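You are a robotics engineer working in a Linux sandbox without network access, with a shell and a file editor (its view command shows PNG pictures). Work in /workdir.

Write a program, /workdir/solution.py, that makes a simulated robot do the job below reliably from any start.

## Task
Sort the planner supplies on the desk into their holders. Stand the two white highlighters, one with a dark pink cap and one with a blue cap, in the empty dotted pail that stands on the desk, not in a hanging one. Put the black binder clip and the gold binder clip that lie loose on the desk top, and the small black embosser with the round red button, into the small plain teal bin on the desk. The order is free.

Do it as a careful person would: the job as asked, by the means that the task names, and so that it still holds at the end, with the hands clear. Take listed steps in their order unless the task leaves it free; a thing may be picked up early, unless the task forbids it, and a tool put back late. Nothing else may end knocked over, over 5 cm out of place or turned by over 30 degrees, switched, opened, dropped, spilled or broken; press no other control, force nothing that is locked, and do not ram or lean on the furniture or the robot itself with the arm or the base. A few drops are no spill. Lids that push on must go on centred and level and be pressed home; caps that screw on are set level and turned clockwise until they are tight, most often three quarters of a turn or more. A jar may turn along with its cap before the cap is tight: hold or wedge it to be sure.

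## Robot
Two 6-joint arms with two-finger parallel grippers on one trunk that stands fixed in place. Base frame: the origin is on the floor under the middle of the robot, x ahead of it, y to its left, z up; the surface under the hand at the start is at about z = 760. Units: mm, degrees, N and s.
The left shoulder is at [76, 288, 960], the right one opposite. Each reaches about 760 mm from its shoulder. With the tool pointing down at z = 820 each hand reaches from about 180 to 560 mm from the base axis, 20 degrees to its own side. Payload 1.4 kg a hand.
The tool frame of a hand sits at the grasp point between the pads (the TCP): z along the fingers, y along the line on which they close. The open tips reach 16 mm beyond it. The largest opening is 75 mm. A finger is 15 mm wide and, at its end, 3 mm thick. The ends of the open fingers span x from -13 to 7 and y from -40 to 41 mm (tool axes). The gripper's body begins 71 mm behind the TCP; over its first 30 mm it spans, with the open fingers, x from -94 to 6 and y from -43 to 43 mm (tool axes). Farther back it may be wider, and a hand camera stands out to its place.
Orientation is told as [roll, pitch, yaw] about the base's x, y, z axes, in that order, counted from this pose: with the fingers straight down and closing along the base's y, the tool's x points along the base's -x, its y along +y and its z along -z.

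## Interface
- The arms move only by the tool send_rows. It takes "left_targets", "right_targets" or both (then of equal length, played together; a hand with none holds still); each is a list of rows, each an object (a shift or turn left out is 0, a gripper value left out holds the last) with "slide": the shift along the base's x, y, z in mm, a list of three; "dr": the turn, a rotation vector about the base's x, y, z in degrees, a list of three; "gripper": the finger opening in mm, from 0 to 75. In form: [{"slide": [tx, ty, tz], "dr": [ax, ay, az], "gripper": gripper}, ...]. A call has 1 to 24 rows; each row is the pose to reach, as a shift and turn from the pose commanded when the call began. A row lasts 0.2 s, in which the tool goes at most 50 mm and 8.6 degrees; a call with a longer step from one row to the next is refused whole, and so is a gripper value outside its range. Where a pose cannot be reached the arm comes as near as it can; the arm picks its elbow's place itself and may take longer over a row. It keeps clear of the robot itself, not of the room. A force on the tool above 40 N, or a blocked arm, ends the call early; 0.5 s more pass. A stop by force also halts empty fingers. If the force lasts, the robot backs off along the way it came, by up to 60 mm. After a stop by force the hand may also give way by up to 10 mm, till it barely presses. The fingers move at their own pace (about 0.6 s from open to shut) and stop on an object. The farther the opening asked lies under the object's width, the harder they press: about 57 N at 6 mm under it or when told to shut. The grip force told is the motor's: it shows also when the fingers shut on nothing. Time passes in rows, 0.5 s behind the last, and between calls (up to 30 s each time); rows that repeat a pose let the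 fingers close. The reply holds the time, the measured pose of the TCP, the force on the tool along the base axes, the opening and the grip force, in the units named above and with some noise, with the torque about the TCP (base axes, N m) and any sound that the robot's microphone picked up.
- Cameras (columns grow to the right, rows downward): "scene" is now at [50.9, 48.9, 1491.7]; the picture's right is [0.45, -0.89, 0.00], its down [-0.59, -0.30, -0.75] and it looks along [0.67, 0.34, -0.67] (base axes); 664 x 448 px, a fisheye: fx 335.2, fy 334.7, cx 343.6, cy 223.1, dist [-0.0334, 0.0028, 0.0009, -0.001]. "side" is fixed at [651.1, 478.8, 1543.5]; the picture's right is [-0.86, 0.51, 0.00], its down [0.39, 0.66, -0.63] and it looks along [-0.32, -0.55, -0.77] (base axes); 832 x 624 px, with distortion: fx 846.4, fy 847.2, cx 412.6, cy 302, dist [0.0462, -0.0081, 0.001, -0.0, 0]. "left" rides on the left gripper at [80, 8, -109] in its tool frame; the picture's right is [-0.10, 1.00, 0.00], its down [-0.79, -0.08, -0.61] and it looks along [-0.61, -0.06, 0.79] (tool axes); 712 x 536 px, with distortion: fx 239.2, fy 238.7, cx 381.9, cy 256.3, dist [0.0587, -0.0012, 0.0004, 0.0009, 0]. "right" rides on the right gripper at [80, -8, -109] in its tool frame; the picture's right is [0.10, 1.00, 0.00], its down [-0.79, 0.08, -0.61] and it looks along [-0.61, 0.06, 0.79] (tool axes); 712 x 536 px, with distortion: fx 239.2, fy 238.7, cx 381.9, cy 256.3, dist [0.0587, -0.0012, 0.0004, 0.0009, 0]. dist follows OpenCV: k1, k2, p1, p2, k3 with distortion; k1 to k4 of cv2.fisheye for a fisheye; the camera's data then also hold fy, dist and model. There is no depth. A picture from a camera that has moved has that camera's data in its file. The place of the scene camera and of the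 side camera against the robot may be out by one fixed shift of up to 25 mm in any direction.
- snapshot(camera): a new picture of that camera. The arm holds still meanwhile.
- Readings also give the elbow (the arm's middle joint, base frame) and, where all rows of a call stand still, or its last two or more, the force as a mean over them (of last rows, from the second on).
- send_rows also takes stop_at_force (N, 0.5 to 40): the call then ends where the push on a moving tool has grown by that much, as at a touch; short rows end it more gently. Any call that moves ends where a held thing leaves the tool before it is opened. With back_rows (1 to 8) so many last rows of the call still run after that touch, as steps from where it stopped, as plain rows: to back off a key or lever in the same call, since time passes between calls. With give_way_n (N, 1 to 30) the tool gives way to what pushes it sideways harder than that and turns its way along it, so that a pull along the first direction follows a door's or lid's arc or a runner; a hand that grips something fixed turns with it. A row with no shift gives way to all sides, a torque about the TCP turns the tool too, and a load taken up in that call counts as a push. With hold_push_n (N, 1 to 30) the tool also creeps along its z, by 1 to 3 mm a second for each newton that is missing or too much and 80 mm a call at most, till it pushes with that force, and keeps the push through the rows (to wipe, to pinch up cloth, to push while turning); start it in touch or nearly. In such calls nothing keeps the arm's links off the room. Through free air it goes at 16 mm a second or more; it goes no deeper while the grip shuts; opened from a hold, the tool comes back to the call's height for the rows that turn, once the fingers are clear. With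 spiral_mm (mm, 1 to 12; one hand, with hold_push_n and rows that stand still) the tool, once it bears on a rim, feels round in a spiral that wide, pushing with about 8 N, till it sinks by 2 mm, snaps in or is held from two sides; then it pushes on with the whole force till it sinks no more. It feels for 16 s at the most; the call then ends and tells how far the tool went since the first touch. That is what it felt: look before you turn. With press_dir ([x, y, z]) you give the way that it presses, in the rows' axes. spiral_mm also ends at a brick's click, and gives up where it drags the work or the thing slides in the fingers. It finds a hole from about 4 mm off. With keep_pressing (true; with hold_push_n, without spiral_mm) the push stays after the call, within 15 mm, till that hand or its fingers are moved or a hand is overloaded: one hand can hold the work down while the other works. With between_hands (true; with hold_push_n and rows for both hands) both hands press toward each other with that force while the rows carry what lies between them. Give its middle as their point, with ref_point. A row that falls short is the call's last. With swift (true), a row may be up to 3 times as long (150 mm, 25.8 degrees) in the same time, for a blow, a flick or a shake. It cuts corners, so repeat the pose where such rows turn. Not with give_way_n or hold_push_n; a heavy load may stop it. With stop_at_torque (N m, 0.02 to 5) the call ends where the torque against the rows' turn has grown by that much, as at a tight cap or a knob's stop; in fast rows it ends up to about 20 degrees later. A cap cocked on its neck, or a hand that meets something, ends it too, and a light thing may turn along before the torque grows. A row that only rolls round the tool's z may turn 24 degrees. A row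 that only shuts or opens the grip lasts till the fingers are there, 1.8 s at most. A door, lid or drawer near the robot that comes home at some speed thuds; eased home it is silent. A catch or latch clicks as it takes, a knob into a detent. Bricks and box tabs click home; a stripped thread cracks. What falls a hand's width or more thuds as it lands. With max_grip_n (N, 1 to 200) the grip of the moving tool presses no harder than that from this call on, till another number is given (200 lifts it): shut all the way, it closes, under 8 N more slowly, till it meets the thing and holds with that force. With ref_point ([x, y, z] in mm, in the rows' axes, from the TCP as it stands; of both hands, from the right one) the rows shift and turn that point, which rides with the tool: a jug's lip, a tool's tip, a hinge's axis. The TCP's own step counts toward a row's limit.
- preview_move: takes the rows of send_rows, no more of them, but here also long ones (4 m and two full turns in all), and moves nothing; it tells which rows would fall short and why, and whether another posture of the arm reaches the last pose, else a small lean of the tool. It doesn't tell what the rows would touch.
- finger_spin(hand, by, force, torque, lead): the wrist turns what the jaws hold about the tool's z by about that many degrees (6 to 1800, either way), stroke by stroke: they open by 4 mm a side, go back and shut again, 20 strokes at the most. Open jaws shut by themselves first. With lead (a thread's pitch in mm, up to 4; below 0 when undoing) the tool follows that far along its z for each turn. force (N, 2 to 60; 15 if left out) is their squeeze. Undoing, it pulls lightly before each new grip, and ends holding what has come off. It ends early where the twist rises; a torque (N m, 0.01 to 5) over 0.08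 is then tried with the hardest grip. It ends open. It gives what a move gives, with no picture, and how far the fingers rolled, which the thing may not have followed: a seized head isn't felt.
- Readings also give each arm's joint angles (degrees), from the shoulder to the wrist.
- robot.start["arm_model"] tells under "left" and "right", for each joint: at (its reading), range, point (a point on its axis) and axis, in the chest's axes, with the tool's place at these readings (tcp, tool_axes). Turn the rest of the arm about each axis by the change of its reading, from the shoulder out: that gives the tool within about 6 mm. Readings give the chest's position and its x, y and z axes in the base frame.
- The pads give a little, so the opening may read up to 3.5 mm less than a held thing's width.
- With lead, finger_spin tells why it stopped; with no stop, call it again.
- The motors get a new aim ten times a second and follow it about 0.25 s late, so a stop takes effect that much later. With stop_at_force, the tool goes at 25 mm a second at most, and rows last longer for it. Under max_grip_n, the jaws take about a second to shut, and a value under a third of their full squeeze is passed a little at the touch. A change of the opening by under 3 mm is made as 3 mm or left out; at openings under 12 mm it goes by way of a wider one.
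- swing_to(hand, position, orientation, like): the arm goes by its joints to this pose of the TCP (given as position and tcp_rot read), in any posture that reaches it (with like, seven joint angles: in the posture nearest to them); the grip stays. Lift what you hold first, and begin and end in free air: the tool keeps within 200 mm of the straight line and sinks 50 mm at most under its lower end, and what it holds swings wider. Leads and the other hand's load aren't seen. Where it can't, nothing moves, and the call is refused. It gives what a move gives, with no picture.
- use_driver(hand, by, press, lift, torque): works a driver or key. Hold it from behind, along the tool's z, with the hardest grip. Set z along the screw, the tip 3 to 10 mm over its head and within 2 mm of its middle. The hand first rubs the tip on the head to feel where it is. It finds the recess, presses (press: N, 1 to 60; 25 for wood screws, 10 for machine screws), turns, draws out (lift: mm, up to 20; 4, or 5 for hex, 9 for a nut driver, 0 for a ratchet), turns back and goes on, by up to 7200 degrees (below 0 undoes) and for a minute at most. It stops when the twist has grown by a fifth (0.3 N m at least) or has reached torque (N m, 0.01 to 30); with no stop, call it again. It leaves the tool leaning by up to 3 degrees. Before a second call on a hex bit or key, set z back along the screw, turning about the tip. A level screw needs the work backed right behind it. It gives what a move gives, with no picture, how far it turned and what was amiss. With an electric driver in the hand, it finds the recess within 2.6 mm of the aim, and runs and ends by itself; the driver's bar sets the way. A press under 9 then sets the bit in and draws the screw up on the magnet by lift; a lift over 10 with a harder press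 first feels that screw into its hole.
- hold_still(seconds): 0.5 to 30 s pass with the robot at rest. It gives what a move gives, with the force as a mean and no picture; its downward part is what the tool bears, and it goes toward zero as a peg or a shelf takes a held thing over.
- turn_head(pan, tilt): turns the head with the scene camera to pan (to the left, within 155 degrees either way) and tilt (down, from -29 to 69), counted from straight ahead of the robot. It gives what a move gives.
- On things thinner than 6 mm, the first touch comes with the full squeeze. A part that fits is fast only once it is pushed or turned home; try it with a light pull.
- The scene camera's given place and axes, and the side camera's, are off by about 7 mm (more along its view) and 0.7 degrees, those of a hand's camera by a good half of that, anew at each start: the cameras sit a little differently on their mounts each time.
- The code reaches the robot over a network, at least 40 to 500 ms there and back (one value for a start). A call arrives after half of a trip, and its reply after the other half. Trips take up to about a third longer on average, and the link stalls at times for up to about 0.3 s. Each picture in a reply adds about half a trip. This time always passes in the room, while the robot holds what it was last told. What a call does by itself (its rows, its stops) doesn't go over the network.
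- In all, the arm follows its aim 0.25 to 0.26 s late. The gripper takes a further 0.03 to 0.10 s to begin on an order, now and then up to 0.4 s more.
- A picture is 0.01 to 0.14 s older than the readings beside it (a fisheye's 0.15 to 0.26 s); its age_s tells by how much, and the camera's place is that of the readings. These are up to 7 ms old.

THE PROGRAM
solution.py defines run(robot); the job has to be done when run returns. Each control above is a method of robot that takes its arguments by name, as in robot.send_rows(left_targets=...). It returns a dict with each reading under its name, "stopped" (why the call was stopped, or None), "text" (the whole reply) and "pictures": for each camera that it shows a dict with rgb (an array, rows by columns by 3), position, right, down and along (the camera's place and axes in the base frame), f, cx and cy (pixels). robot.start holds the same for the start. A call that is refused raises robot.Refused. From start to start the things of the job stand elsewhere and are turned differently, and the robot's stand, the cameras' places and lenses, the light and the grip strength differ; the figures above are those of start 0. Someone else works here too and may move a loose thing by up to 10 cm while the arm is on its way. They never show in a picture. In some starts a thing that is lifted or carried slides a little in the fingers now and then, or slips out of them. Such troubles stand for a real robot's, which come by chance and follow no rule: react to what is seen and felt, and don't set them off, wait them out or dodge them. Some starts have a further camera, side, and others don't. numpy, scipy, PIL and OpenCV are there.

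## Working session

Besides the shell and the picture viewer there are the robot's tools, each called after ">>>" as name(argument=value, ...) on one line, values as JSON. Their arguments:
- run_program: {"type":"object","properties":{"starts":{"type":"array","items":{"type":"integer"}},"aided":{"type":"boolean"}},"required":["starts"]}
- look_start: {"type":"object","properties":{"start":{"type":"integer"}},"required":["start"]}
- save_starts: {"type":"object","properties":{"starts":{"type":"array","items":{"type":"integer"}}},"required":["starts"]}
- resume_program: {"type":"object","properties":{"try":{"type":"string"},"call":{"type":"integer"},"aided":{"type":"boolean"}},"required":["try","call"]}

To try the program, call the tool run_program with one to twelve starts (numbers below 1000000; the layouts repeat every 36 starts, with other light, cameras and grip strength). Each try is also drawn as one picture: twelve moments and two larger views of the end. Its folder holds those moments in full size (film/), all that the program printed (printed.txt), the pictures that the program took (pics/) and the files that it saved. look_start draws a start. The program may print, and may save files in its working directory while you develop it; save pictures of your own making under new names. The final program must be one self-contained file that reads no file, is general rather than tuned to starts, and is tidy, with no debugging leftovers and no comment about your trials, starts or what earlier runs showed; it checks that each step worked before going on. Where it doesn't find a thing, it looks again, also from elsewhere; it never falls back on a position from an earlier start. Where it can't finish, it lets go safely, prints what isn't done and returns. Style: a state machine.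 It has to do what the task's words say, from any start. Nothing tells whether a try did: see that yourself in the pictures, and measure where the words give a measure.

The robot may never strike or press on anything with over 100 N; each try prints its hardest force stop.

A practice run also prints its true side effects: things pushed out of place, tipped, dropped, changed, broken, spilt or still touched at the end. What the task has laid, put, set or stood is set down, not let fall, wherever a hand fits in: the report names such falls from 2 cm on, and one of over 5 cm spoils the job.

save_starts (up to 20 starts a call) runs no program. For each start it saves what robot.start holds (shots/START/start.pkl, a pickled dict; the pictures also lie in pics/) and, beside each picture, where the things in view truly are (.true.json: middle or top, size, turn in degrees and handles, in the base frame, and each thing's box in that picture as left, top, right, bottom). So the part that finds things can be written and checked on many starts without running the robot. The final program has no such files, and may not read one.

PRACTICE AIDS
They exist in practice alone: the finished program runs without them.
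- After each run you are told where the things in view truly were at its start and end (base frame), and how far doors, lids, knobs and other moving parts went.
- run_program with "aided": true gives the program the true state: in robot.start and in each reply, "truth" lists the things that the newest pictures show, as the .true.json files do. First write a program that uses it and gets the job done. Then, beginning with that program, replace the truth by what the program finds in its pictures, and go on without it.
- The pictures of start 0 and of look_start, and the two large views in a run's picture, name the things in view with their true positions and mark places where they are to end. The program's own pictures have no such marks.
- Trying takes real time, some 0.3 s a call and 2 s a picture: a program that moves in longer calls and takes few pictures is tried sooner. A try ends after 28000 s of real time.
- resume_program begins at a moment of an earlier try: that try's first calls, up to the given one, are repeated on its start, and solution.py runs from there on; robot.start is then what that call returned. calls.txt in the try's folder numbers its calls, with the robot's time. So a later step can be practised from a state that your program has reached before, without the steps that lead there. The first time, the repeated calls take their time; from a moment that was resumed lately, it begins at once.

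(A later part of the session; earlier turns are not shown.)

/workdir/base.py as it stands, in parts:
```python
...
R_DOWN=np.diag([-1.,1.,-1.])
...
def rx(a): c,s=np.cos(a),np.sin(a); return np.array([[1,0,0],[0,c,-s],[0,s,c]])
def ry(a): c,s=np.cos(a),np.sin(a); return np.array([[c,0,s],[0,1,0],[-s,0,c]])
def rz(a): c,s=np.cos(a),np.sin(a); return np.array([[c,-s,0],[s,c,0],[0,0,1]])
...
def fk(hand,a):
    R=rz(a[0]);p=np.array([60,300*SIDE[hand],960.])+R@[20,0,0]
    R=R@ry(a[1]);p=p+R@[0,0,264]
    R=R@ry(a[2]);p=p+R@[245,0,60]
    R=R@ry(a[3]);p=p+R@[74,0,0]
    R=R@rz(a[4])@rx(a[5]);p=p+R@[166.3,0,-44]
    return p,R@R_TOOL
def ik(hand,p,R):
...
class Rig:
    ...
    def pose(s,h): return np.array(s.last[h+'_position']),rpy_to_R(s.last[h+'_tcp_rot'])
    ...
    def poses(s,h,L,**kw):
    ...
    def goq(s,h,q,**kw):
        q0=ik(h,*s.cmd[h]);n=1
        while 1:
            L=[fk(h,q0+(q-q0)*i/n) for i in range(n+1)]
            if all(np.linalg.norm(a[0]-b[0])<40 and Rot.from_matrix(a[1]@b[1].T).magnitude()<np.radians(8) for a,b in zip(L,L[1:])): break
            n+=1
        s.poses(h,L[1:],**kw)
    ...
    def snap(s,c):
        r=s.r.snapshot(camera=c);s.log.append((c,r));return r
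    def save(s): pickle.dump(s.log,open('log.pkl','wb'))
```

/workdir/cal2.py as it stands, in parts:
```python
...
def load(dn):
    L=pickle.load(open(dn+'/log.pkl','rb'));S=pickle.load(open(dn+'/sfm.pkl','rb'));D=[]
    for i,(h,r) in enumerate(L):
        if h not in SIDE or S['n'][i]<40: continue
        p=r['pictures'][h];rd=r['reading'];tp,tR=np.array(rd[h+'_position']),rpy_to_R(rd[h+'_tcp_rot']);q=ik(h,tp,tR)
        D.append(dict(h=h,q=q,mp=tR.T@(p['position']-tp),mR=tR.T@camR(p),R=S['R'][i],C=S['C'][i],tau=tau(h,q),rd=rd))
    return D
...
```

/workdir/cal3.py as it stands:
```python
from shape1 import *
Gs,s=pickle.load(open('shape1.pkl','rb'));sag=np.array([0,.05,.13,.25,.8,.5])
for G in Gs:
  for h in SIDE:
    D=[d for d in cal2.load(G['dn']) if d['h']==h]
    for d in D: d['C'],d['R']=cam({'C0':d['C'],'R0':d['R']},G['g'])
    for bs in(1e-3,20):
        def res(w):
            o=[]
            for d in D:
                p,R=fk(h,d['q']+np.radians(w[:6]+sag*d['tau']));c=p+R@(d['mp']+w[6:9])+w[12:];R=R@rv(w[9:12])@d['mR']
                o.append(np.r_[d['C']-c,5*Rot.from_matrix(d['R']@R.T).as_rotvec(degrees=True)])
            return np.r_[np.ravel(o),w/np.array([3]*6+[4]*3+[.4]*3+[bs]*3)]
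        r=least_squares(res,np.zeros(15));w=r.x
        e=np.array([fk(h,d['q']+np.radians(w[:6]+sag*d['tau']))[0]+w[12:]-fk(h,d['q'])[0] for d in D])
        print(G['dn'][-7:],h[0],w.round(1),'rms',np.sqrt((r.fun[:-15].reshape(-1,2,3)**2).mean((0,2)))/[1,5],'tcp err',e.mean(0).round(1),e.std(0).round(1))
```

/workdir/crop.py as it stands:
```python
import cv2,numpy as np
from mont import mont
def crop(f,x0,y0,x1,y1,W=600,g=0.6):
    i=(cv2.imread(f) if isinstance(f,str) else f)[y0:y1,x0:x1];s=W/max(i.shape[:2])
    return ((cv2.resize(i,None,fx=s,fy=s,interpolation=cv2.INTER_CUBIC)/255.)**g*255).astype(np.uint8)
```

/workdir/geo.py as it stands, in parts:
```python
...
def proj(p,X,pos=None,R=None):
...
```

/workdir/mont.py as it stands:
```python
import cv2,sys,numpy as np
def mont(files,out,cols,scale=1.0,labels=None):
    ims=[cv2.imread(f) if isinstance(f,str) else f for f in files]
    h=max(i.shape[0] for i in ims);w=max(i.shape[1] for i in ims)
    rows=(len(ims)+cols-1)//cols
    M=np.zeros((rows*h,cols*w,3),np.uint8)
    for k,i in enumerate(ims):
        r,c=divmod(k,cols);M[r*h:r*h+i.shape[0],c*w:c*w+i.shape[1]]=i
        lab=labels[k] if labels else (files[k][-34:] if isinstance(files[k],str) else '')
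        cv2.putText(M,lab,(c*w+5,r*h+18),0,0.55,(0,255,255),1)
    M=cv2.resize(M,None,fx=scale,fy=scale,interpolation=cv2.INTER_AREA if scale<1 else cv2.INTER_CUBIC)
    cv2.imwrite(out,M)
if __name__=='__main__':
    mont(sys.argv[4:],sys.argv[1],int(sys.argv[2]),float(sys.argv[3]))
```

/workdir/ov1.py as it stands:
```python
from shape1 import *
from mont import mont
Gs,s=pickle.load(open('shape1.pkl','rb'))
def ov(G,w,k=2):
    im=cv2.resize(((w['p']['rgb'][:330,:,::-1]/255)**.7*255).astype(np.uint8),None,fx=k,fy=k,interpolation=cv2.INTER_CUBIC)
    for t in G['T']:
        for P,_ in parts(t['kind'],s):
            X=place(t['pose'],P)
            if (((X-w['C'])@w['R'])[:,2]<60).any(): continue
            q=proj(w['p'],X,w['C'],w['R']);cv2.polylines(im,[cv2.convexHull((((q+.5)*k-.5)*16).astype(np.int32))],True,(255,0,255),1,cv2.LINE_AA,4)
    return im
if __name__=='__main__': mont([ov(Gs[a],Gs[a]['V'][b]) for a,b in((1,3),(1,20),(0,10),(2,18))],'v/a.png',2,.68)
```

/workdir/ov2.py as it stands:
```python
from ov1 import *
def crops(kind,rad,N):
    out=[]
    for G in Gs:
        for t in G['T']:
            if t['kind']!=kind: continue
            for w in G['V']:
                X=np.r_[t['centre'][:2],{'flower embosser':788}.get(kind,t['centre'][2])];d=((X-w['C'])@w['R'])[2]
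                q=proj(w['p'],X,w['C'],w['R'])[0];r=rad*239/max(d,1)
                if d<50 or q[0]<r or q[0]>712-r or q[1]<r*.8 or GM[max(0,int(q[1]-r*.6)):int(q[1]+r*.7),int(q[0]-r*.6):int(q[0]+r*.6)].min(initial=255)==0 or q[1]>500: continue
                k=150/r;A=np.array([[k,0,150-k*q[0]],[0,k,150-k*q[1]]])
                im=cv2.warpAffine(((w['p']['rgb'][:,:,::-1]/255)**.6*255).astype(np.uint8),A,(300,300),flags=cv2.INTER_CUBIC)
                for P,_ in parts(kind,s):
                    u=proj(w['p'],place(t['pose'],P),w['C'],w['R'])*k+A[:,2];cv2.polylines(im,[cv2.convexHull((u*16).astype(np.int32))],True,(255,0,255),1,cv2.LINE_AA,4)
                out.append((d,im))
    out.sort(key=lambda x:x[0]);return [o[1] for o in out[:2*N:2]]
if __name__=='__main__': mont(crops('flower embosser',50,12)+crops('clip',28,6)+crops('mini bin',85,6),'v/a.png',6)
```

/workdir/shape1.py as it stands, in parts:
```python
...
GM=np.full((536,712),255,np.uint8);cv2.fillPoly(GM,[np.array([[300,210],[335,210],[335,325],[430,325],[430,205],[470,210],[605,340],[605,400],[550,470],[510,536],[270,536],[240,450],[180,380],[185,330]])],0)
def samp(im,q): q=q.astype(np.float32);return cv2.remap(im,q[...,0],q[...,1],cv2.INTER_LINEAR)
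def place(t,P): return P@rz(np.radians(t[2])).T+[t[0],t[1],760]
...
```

View /workdir/v/a.png

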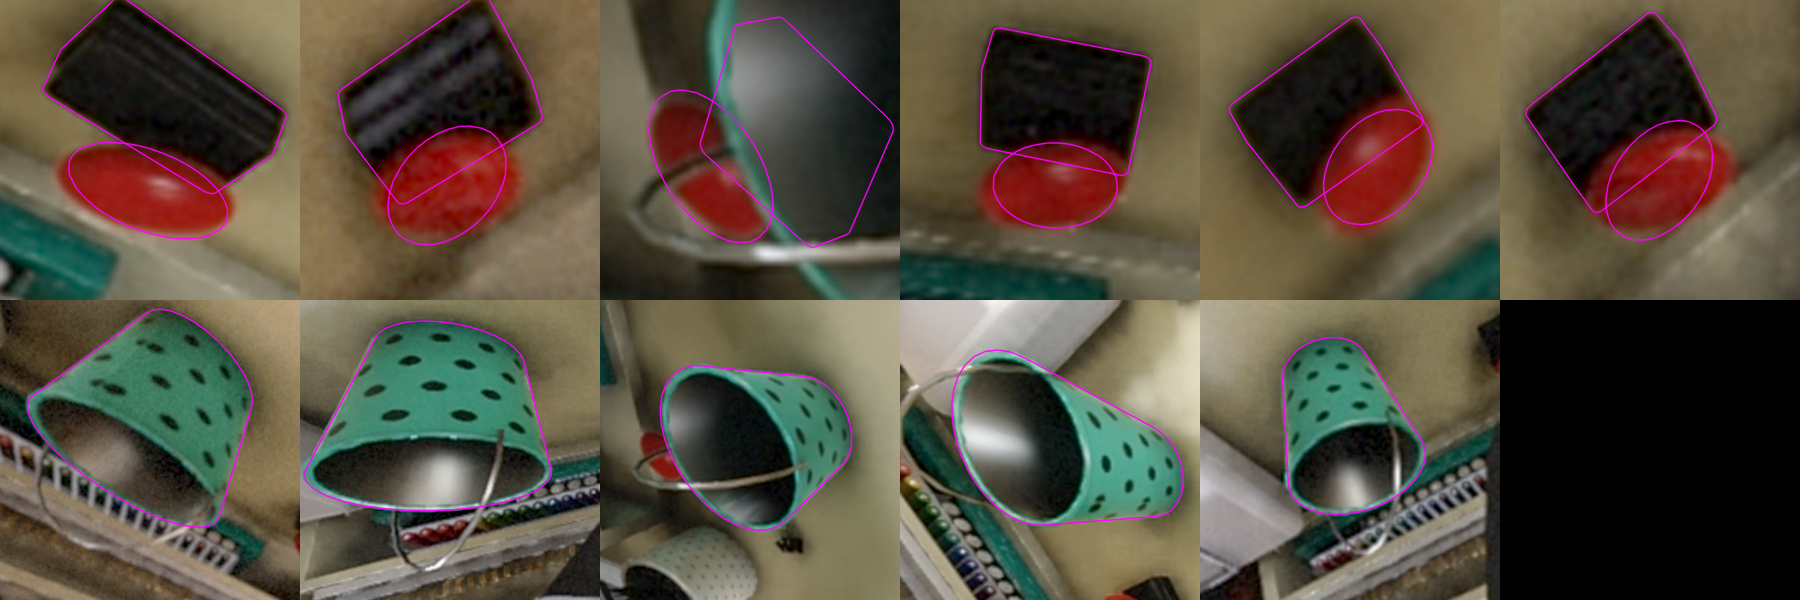

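```bash
cd /workdir && cat > tmp.py <<'E'
from ov2 import *
U=ell([0,0,0],[1,1,1],0);ang=np.arange(16)*np.pi/8;N=np.c_[np.cos(ang),np.sin(ang)]
for G in Gs:
    t=[t for t in G['T'] if t['kind']=='flower embosser'][0];O=[]
    for w in G['V']:
        im=cv2.resize(w['p']['rgb'].astype(np.float32),None,fx=3,fy=3,interpolation=cv2.INTER_CUBIC);f=im[...,0]-im[...,1]*1.1
        q=(proj(w['p'],place(t['pose'],np.array([[4,0,41.]])),w['C'],w['R'])[0]*3+1).astype(int)
        if not(60<q[0]<2070 and 60<q[1]<1500) or f[q[1],q[0]]<25: continue
        n,lab=cv2.connectedComponents((f>.4*f[q[1],q[0]]).astype(np.uint8));P=np.argwhere(lab==lab[q[1],q[0]])[:,::-1]
        if len(P)/(4*np.pi*np.sqrt(np.linalg.det(np.cov(P.T))))<.985: continue
        O.append((w,(((P-1)/3)@N.T).max(0)))
    def M(v): return np.array([[v[3],v[6],v[7]],[v[6],v[4],v[8]],[v[7],v[8],v[5]]])
    r=least_squares(lambda v:np.concatenate([(proj(w['p'],place(t['pose'],U@M(v)+v[:3]),w['C'],w['R'])@N.T).max(0)-h for w,h in O]),[4,0,41,20,20,10,0,0,0],loss='soft_l1')
    print(t['yaw'],len(O),r.x,np.median(abs(r.fun)),*np.linalg.eigh(M(r.x)))
ims=[]
import json
from crop import crop
for n in range(0,40):
    b=[t for t in json.load(open(f'shots/{n}/pics/000_side.true.json'))['things'] if t['name']=='flower embosser' and 'box' in t]
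    if b:
        b=b[0]['box'];x,y=(b[0]+b[2])//2,(b[1]+b[3])//2-12
        if x>45 and y>45: ims.append(crop(f'shots/{n}/pics/000_side.png',x-45,y-45,x+45,y+45,220,.5))
mont(ims[:24],'v/a.png',8)
E
python3 tmp.py
```

```text
83.0 24 [ 4.22  0.89 42.93 22.91 17.23 12.7  -0.15 -4.86 -0.85] 0.17604310933401734 [10.65 17.34 24.86] [[ 0.37  0.07 -0.93]
 [ 0.13 -0.99 -0.02]
 [ 0.92  0.11  0.37]]
61.0 17 [ 3.65  2.17 44.1  22.22 14.07  7.25 -0.59 -5.41 -4.64] 0.1492383656844254 [ 3.49 15.99 24.06] [[ 0.27  0.22 -0.94]
 [ 0.4  -0.91 -0.1 ]
 [ 0.88  0.35  0.33]]
-95.0 27 [ 3.46 -1.97 44.29 23.24 16.76 12.88 -0.46 -3.58  0.93] 0.26981777330306045 [11.65 16.8  24.42] [[ 0.29 -0.13 -0.95]
 [-0.15 -0.98  0.09]
 [ 0.95 -0.11  0.3 ]]
```

View /workdir/v/a.png

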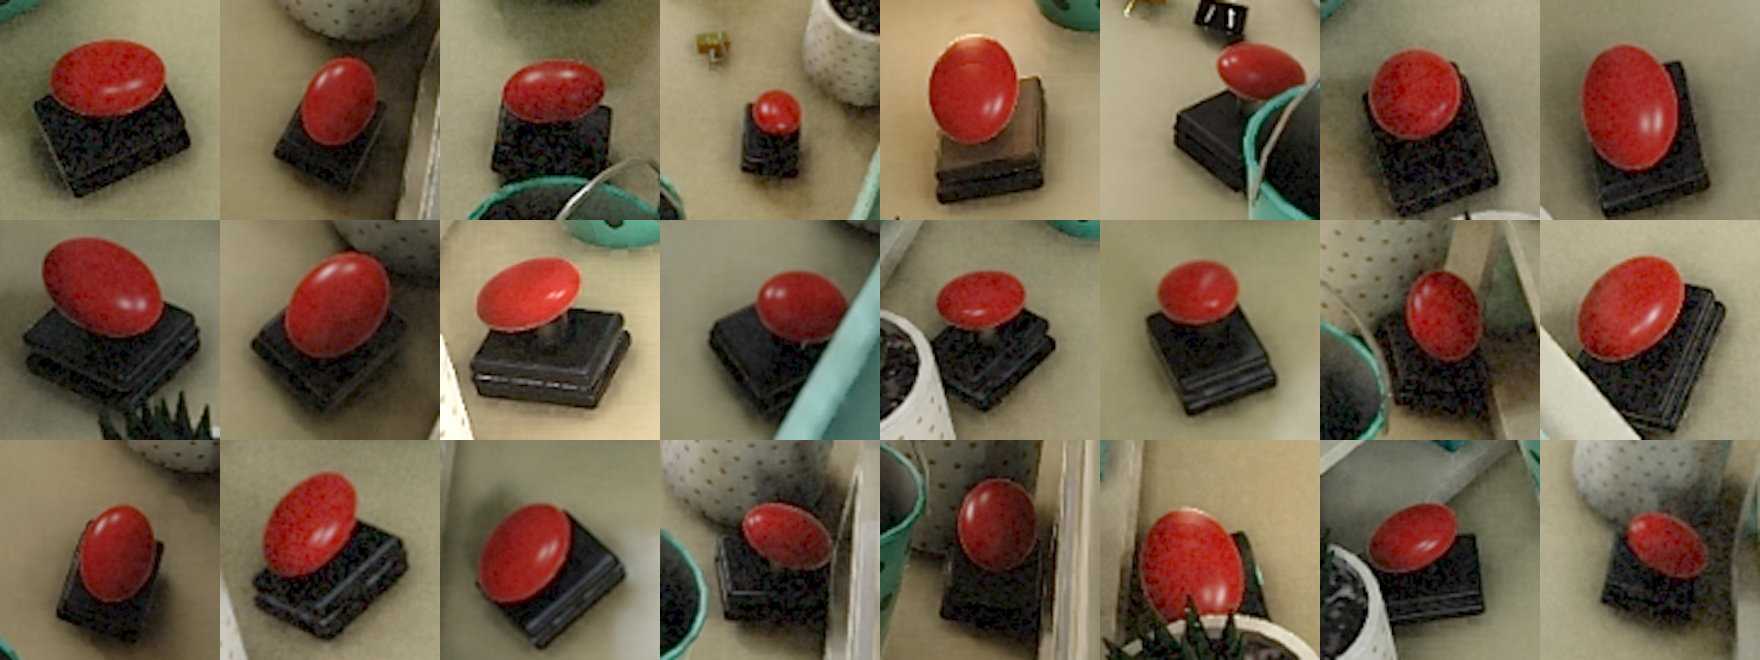

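```bash
cd /workdir
cat > tmp.py <<'E'
from ov2 import *
def rect(ws,f,ur,vr,k=1.2):
    u,v=np.meshgrid(np.arange(ur[0],ur[1],-1/k),np.arange(vr[0],vr[1],-1/k));X=f(u,v).reshape(-1,3)+[50,0,0];L=[]
    for w in ws:
        q=proj(w['p'],X,w['C'],w['R']).reshape(*u.shape,2);c=(X-w['C'])@w['R'];im=samp(w['p']['rgb'],q).astype(np.float16)
        im[(samp(GM,q)<255)|(c[:,2]<.4*np.linalg.norm(c,axis=1)).reshape(u.shape)]=np.nan;L.append(im)
    L=np.sort(L,0);n=(~np.isnan(L)).sum(0);im=np.take_along_axis(L,(n//2)[None].clip(0,len(ws)-1),0)[0]
    im=((np.nan_to_num(im)/255.)**.6*255).astype(np.uint8)[...,::-1].copy()
    return grid(im,ur,vr,k)
def grid(im,ur,vr,k):
    for a in range(ur[0],ur[1],-50): cv2.line(im,(int((ur[0]-a)*k),0),(int((ur[0]-a)*k),2000),(255,160,0),1);cv2.putText(im,str(a),(int((ur[0]-a)*k)+1,12),0,.35,(0,0,255))
    for a in range(vr[0],vr[1],-50): cv2.line(im,(0,int((vr[0]-a)*k)),(2000,int((vr[0]-a)*k)),(255,160,0),1);cv2.putText(im,str(a),(0,int((vr[0]-a)*k)-1),0,.35,(0,0,255))
    return im
a=rect(Gs[0]['V'],lambda u,v:np.stack([v,u,0*u+760],-1),(450,-550),(800,100),1.0)
b=rect(Gs[0]['V'],lambda u,v:np.stack([0*u+650,u,v],-1),(450,-550),(1400,700),1.0)
X=np.vstack([G['X'] for G in Gs])-[50,0,0]
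c=np.full((700,1000,3),255,np.uint8);d=c.copy();grid(c,(450,-550),(800,100),1);grid(d,(950,-50),(1400,700),1)
for x,y,z in X:
    if z>775: cv2.circle(c,(int(450-y),int(800-x)),2,(0,0,0) if z<870 else (0,0,255) if z<1020 else (0,160,0),-1)
    if -600<y<450: cv2.circle(d,(int(950-x),int(1400-z)),2,(0,0,0) if y>80 else (0,0,255) if y>-290 else (0,160,0),-1)
mont([a,c,b,d],'v/a.png',2)
E
python3 tmp.py
```

```text
(no output)
```

View /workdir/v/a.png

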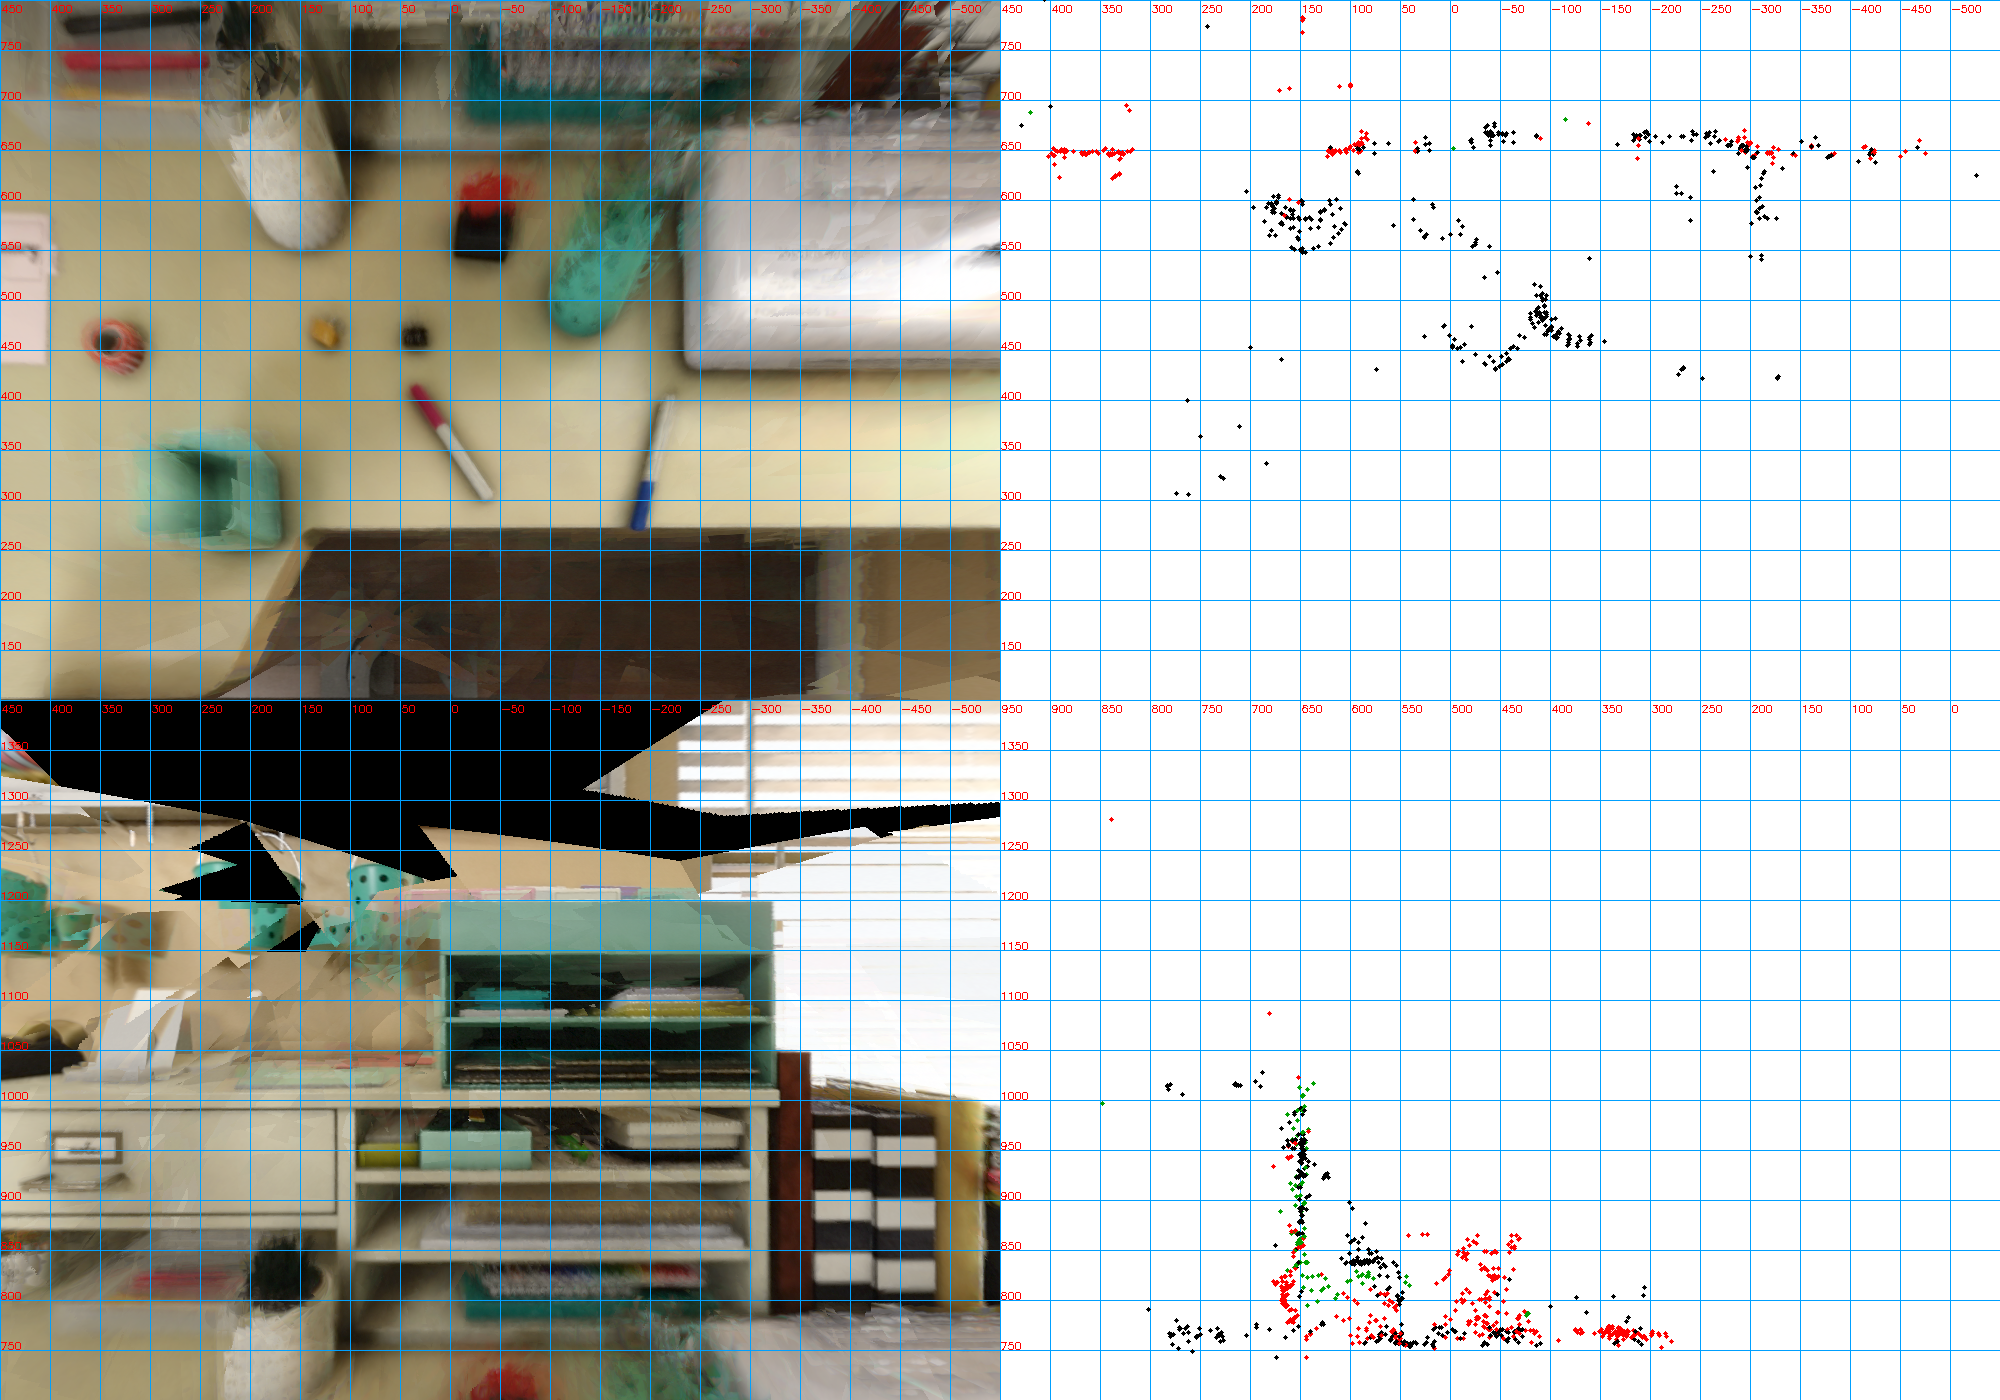

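```bash
cd /workdir
cat base.py > solution.py; python3 - <<'E' >> solution.py
import inspect,cal2
print(inspect.getsource(cal2.tau))
E
cat >> solution.py <<'E'
CAL={'left':([0,-.2,-.8,-2.4,.5,.6],[-12.1,0,-1.1]),'right':([-.2,-.8,-1.1,-.4,-.4,-2.9],[-7.7,6.7,-7.9])}
SAG=np.array([0,.05,.13,.25,.8,.5])
def toq(h,p,R):
    q=ik(h,np.array(p)-CAL[h][1],R);return q-np.radians(CAL[h][0]+SAG*tau(h,q))
def O(yaw,pitch=0,roll=0): return rz(np.radians(yaw))@ry(np.radians(-pitch))@rx(np.radians(roll))@R_DOWN
class Rig2(Rig):
    def to(s,h,p,R,fix=0,**kw):
        q=toq(h,p,R);s.goq(h,q,**kw)
        for i in range(fix):
            s.goq(h,ik(h,*s.cmd[h])+q-ik(h,*s.pose(h)));print('   fix err',(s.pose(h)[0]-fk(h,q)[0]).round(1))
    def rel(s,h,d,n=5,**kw):
        p,R=s.cmd[h];s.poses(h,[(p+np.array(d)*i/n,R) for i in range(1,n+1)],**kw);s.true(h)
    def true(s,h):
        q=ik(h,*s.pose(h));print('   true',(fk(h,q+np.radians(CAL[h][0]+SAG*tau(h,q)))[0]+CAL[h][1]).round(1),'gap',s.last[h+'_finger_gap'],s.last[h+'_finger_force'],[l for l in s.last['text'].split('\n') if not l.startswith(('left_','right_','chest','head','time'))])
    def grip(s,h,g,**kw): s.poses(h,[s.cmd[h]]*2,gripper=g,**kw);s.true(h)
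    def see(s,c,name):
        r=s.snap(c);r['reading']=s.last;print('SEE',[(t['centre'],t.get('yaw'),t.get('tilt'),t.get('now')) for t in r['truth'] if name in t['name'] and 'centre' in t])
E
cp solution.py base2.py
cat >> solution.py <<'E'
def run(robot):
    import sys
    sys.stdout=open('moves.txt','w',1)
    np.set_printoptions(suppress=True,linewidth=200)
    g=Rig2(robot);L,R='left','right'
    robot.turn_head(pan=0,tilt=58)
    park={'left':np.radians([45,0,0,80,0,0]),'right':np.radians([-45,0,0,80,0,0])}
    g.to(R,[410,-200,960],O(0,0,85),gripper=75);g.to(R,[410,-200,900],O(0,0,85))
    g.to(L,[360,-40,860],O(0));g.see(R,'x');g.see(L,'x')
    g.to(L,[360,-60,860],O(-90));g.see(R,'x');g.see(L,'x')
    g.grip(L,25);g.see(R,'x');g.see(L,'x')
    g.to(L,[360,50,950],O(0));g.to(R,[410,-200,1000],O(0,0,85));g.goq(R,park[R])
    print('EMBOSSER')
    E=O(-18,45);g.to(L,[560,35,900],E,gripper=66);g.see(L,'embos')
    g.to(L,[620,16,830],E,fix=2);g.rel(L,[0,0,-25]);g.see(L,'embos')
    g.grip(L,0,max_grip_n=25);g.see(L,'embos');g.rel(L,[-20,7,90],8);g.see(L,'embos');g.see('side','embos')
    B=O(-30,25);g.to(L,[482,239,890],B,fix=2);g.see(L,'embos');g.rel(L,[0,0,-74],8);g.see('side','embos')
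    g.grip(L,60);g.see(L,'embos');g.rel(L,[0,0,90]);g.see(L,'embos')
    print('CLIP')
    c=np.array([371,86,0])+rz(np.radians(103))@[0,5,0];C=O(13)
    g.to(L,c+[0,0,830],C,gripper=45,fix=2);g.see(L,'binder');g.rel(L,[0,0,-51],6);g.grip(L,0);g.see(L,'binder');g.rel(L,[0,0,90]);
    B=O(60);g.to(L,[462,204,870],B,fix=2);g.see(L,'binder');g.rel(L,[0,0,-76],8);g.see('side','bin');g.grip(L,31);g.see(L,'bin');g.rel(L,[0,0,90]);g.see(L,'bin')
    g.to(L,[300,150,1010],O(0));g.goq(L,park[L])
    print('PEN')
    c=np.array([397,-150,0])+rz(np.radians(-72))@[-54,0,0];C=O(108)
    g.to(R,c+[0,0,950],C,gripper=40);g.to(R,c+[0,0,830],C,fix=2);g.see(R,'highl');g.rel(R,[0,0,-48],6)
    for i in range(4): g.rel(R,[0,0,-3],1)
    g.grip(R,0);g.see(R,'highl');g.rel(R,[0,0,180],8);g.see(R,'highl')
    P=O(33,75);d=P[:,0];tip=np.array([553,-124,780])+rz(np.radians(33))@[5,0,0];tcp=tip-121*d-10*P[:,2]
    g.to(R,tcp-125*d,P,fix=2);g.see(R,'highl');g.see('side','highl');g.see('scene','highl');g.rel(R,125*d,12);g.see(R,'highl');g.see('side','highl')
    g.grip(R,30);g.see(R,'highl');g.rel(R,[-30,-20,60]);g.see('side','highl');g.goq(R,park[R]);g.see('scene','highl')
    g.save()
E
```

```text
(no output)
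```

>>> run_program(starts=[16], aided=true)

```text
start 16: the program ran to its end; ended at 120 s after 87 calls; force stops 0; side effects: none; picture: runs/006_start16/film.png
truly, at the start (base frame, mm): highlighter middle [481.0, 58.0, 766.0], turned -103.0 degrees; third dotted pail top [553.0, -124.0, 764.0], turned 123.0 degrees; highlighter middle [397.0, -150.0, 766.0], turned -72.0 degrees; flower embosser middle [623.0, 19.0, 770.0], turned -95.0 degrees; mini bin middle [473.0, 223.0, 790.0], turned 60.0 degrees; binder clip middle [389.0, -15.0, 768.0], turned -8.0 degrees; binder clip middle [371.0, 86.0, 768.0], turned 103.0 degrees; dotted pail middle [553.0, -124.0, 845.0], turned 123.0 degrees; washi tape roll middle [500.0, 330.0, 767.0], turned -90.0 degrees; artificial succulent middle [645.0, 147.0, 827.0], turned -90.0 degrees; embosser button middle [622.0, 16.0, 801.0], slid to -0.0 (shut 0.0, open 7.0)
truly, at the end (base frame, mm): highlighter middle [481.0, 58.0, 766.0], turned -103.0 degrees; third dotted pail top [553.0, -124.0, 764.0], turned 123.0 degrees; highlighter middle [397.0, -150.0, 766.0], turned -72.0 degrees; flower embosser middle [625.0, 8.0, 770.0], turned -88.0 degrees; mini bin middle [459.0, 206.0, 790.0], turned 59.0 degrees; binder clip middle [389.0, -15.0, 768.0], turned -8.0 degrees; binder clip middle [456.0, 195.0, 772.0], turned 152.0 degrees; paint brush middle [435.0, 610.0, 764.0], turned -87.0 degrees; washi tape roll middle [500.0, 330.0, 767.0], turned -90.0 degrees
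truly, parts that move: embosser button slides from 0 (shut) to 7 (open) mm: -0 at the start, -0 to -0 on the way, -0 at the end; hutch drawer slides from 0 (shut) to 164 (open) mm: 0 at the start, 0 to 0 on the way, 0 at the end
```

```bash
cd /workdir && grep -v '^q\|^left\|^right\|SEE \[\]' runs/006_start16/moves.txt | sed 's/\.0,/,/g' | cut -c1-150; ls runs/006_start16/pics/*.png | sed 's/.*\///' | tr '\n' ' '; python3 mont.py v/a.png 4 0.55 $(ls runs/006_start16/pics/*.png | sed -n '11,18p')
```

```text
   true [360.  -31.8 870.8] gap 25.2 0.0 ["left joints allow a turn about the tool's z of: [0, -70.0]"]
EMBOSSER
SEE [([623, 19, 770.0], -95, 0, None), ([622, 16, 801.0], None, None, -0.0)]
   fix err [22.   1.5 43.5]
   fix err [-5.7 -0.8  7.1]
   true [612.   16.1 818.5] gap 65.9 0.0 ["left joints allow a turn about the tool's z of: [120, -110.0]"]
SEE [([623, 19, 770.0], -95, 0, None), ([622, 16, 801.0], None, None, -0.0)]
   true [620.4  14.3 827.4] gap 0.0 0.0 ["left joints allow a turn about the tool's z of: [120, -110.0]"]
SEE [([625, 8, 770.0], -88, 0, None), ([625, 5, 801.0], None, None, -0.0)]
   true [593.1  23.9 894.1] gap 0.0 0.0 ["left joints allow a turn about the tool's z of: [120, -110.0]"]
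SEE [([625, 8, 770.0], -88, 0, None), ([625, 5, 801.0], None, None, -0.0)]
SEE [([625, 8, 770.0], -88, 0, None), ([625, 5, 801.0], None, None, -0.0)]
   fix err [ 53.3 -50.2  45.8]
   fix err [ -8.4   5.5 -10.5]
SEE [([625, 8, 770.0], -88, 0, None), ([625, 5, 801.0], None, None, -0.0)]
   true [475.  245.4 812.9] gap 0.0 0.0 ["left joints allow a turn about the tool's z of: [90, -140.0]"]
SEE [([625, 8, 770.0], -88, 0, None), ([625, 5, 801.0], None, None, -0.0)]
   true [475.2 245.5 813. ] gap 59.9 0.2 ["left joints allow a turn about the tool's z of: [90, -140.0]"]
SEE [([625, 8, 770.0], -88, 0, None), ([625, 5, 801.0], None, None, -0.0)]
   true [471.1 244.7 890.1] gap 59.9 0.1 ["left joints allow a turn about the tool's z of: [90, -140.0]"]
SEE [([625, 8, 770.0], -88, 0, None), ([625, 5, 801.0], None, None, -0.0)]
CLIP
   fix err [ 38.4  14.3 -10.3]
   fix err [ 1.6  3.2 -0.4]
SEE [([389, -15, 768.0], -8, 0, None), ([371, 86, 768.0], 103, 0, None)]
   true [369.4  86.1 786.2] gap 45.9 0.1 ["left joints allow a turn about the tool's z of: [170, -70.0]"]
   true [367.9  86.8 784.4] gap 24.1 24.6 ["left joints allow a turn about the tool's z of: [170, -70.0]"]
SEE [([389, -15, 768.0], -8, 0, None), ([371, 88, 768.0], 103, 0, None)]
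   true [365.7  89.3 863.4] gap 24.1 24.6 ["left joints allow a turn about the tool's z of: [170, -70.0]"]
   fix err [-3.8 30.7 -8.9]
   fix err [-8.3 -1.9 -6.4]
SEE [([389, -15, 768.0], -8, 0, None), ([456, 201, 848.0], 149, 1, None)]
   true [454.2 199.  796.4] gap 24.1 24.4 ["left joints allow a turn about the tool's z of: [190, -40.0]"]
SEE [([459, 206, 790.0], 59, 0, None), ([389, -15, 768.0], -8, 0, None), ([456, 197, 782.0], 149, 8, None)]
   true [455.5 200.1 795.1] gap 31.1 0.1 ["left joints allow a turn about the tool's z of: [190, -40.0]"]
SEE [([459, 206, 790.0], 59, 0, None), ([389, -15, 768.0], -8, 0, None), ([456, 195, 772.0], 152, 0, None)]
   true [453.6 201.  875.5] gap 31.1 0.1 ["left joints allow a turn about the tool's z of: [190, -40.0]"]
SEE [([459, 206, 790.0], 59, 0, None), ([389, -15, 768.0], -8, 0, None), ([456, 195, 772.0], 152, 0, None)]
PEN
   fix err [-56.5 107.   12.6]
   fix err [-17.1 -14.5  14.6]
SEE [([481, 58, 766.0], -103, 0, None), ([397, -150, 766.0], -72, 0, None)]
   true [ 364.9 -110.4  804.2] gap 40.0 0.0 ["right joints allow a turn about the tool's z of: [190, -50.0]"]
   true [ 365.6 -110.   801.8] gap 40.0 0.1 ["right joints allow a turn about the tool's z of: [190, -50.0]"]
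   true [ 366.  -109.5  798.3] gap 40.0 0.1 ["right joints allow a turn about the tool's z of: [190, -50.0]"]
   true [ 365.5 -109.5  794.5] gap 40.0 0.1 ["right joints allow a turn about the tool's z of: [190, -50.0]"]
   true [ 365.8 -109.4  792.2] gap 40.0 0.1 ["right joints allow a turn about the tool's z of: [190, -50.0]"]
   true [ 365.4 -109.8  791.6] gap 0.0 39.5 ["right joints allow a turn about the tool's z of: [190, -50.0]"]
SEE [([481, 58, 766.0], -103, 0, None), ([397, -150, 766.0], -72, 0, None)]
   true [ 362.9 -115.   960.7] gap 0.0 39.6 ["right joints allow a turn about the tool's z of: [190, -40.0]"]
SEE [([481, 58, 766.0], -103, 0, None), ([397, -150, 766.0], -72, 0, None)]
   fix err [-41.9  16.3  97.1]
   fix err [-69.3 -41.7  12.6]
SEE [([481, 58, 766.0], -103, 0, None), ([397, -150, 766.0], -72, 0, None), ([785, -141, 941.0], 0, 0, None)]
SEE [([481, 58, 766.0], -103, 0, None), ([397, -150, 766.0], -72, 0, None), ([785, -141, 941.0], 0, 0, None)]
SEE [([481, 58, 766.0], -103, 0, None), ([397, -150, 766.0], -72, 0, None), ([785, -141, 941.0], 0, 0, None)]
   true [ 506.5 -148.7  918.9] gap 0.0 39.4 ["right joints allow a turn about the tool's z of: [120, -110.0]"]
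SEE [([481, 58, 766.0], -103, 0, None), ([397, -150, 766.0], -72, 0, None), ([785, -141, 941.0], 0, 0, None)]
SEE [([481, 58, 766.0], -103, 0, None), ([397, -150, 766.0], -72, 0, None), ([785, -141, 941.0], 0, 0, None)]
   true [ 506.4 -148.7  919.1] gap 30.0 0.1 ["right joints allow a turn about the tool's z of: [120, -110.0]"]
SEE [([481, 58, 766.0], -103, 0, None), ([397, -150, 766.0], -72, 0, None), ([785, -141, 941.0], 0, 0, None)]
   true [ 477.  -169.3  974.3] gap 30.0 0.0 ["right joints allow a turn about the tool's z of: [120, -110.0]"]
SEE [([481, 58, 766.0], -103, 0, None), ([397, -150, 766.0], -72, 0, None), ([785, -141, 941.0], 0, 0, None)]
SEE [([481, 58, 766.0], -103, 0, None), ([397, -150, 766.0], -72, 0, None)]
000_left.png 000_right.png 000_scene.png 000_side.png 006_right.png 007_left.png 009_right.png 010_left.png 012_right.png 013_left.png 019_left.png 026_left.png 028_left.png 031_left.png 032_side.png 037_left.png 039_side.png 042_left.png 044_left.png 049_left.png 053_left.png 059_left.png 062_side.png 064_left.png 066_left.png 075_right.png 083_right.png 086_right.png 093_right.png 094_side.png 095_scene.png 097_right.png 098_side.png 100_right.png 103_side.png 105_scene.png 
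```

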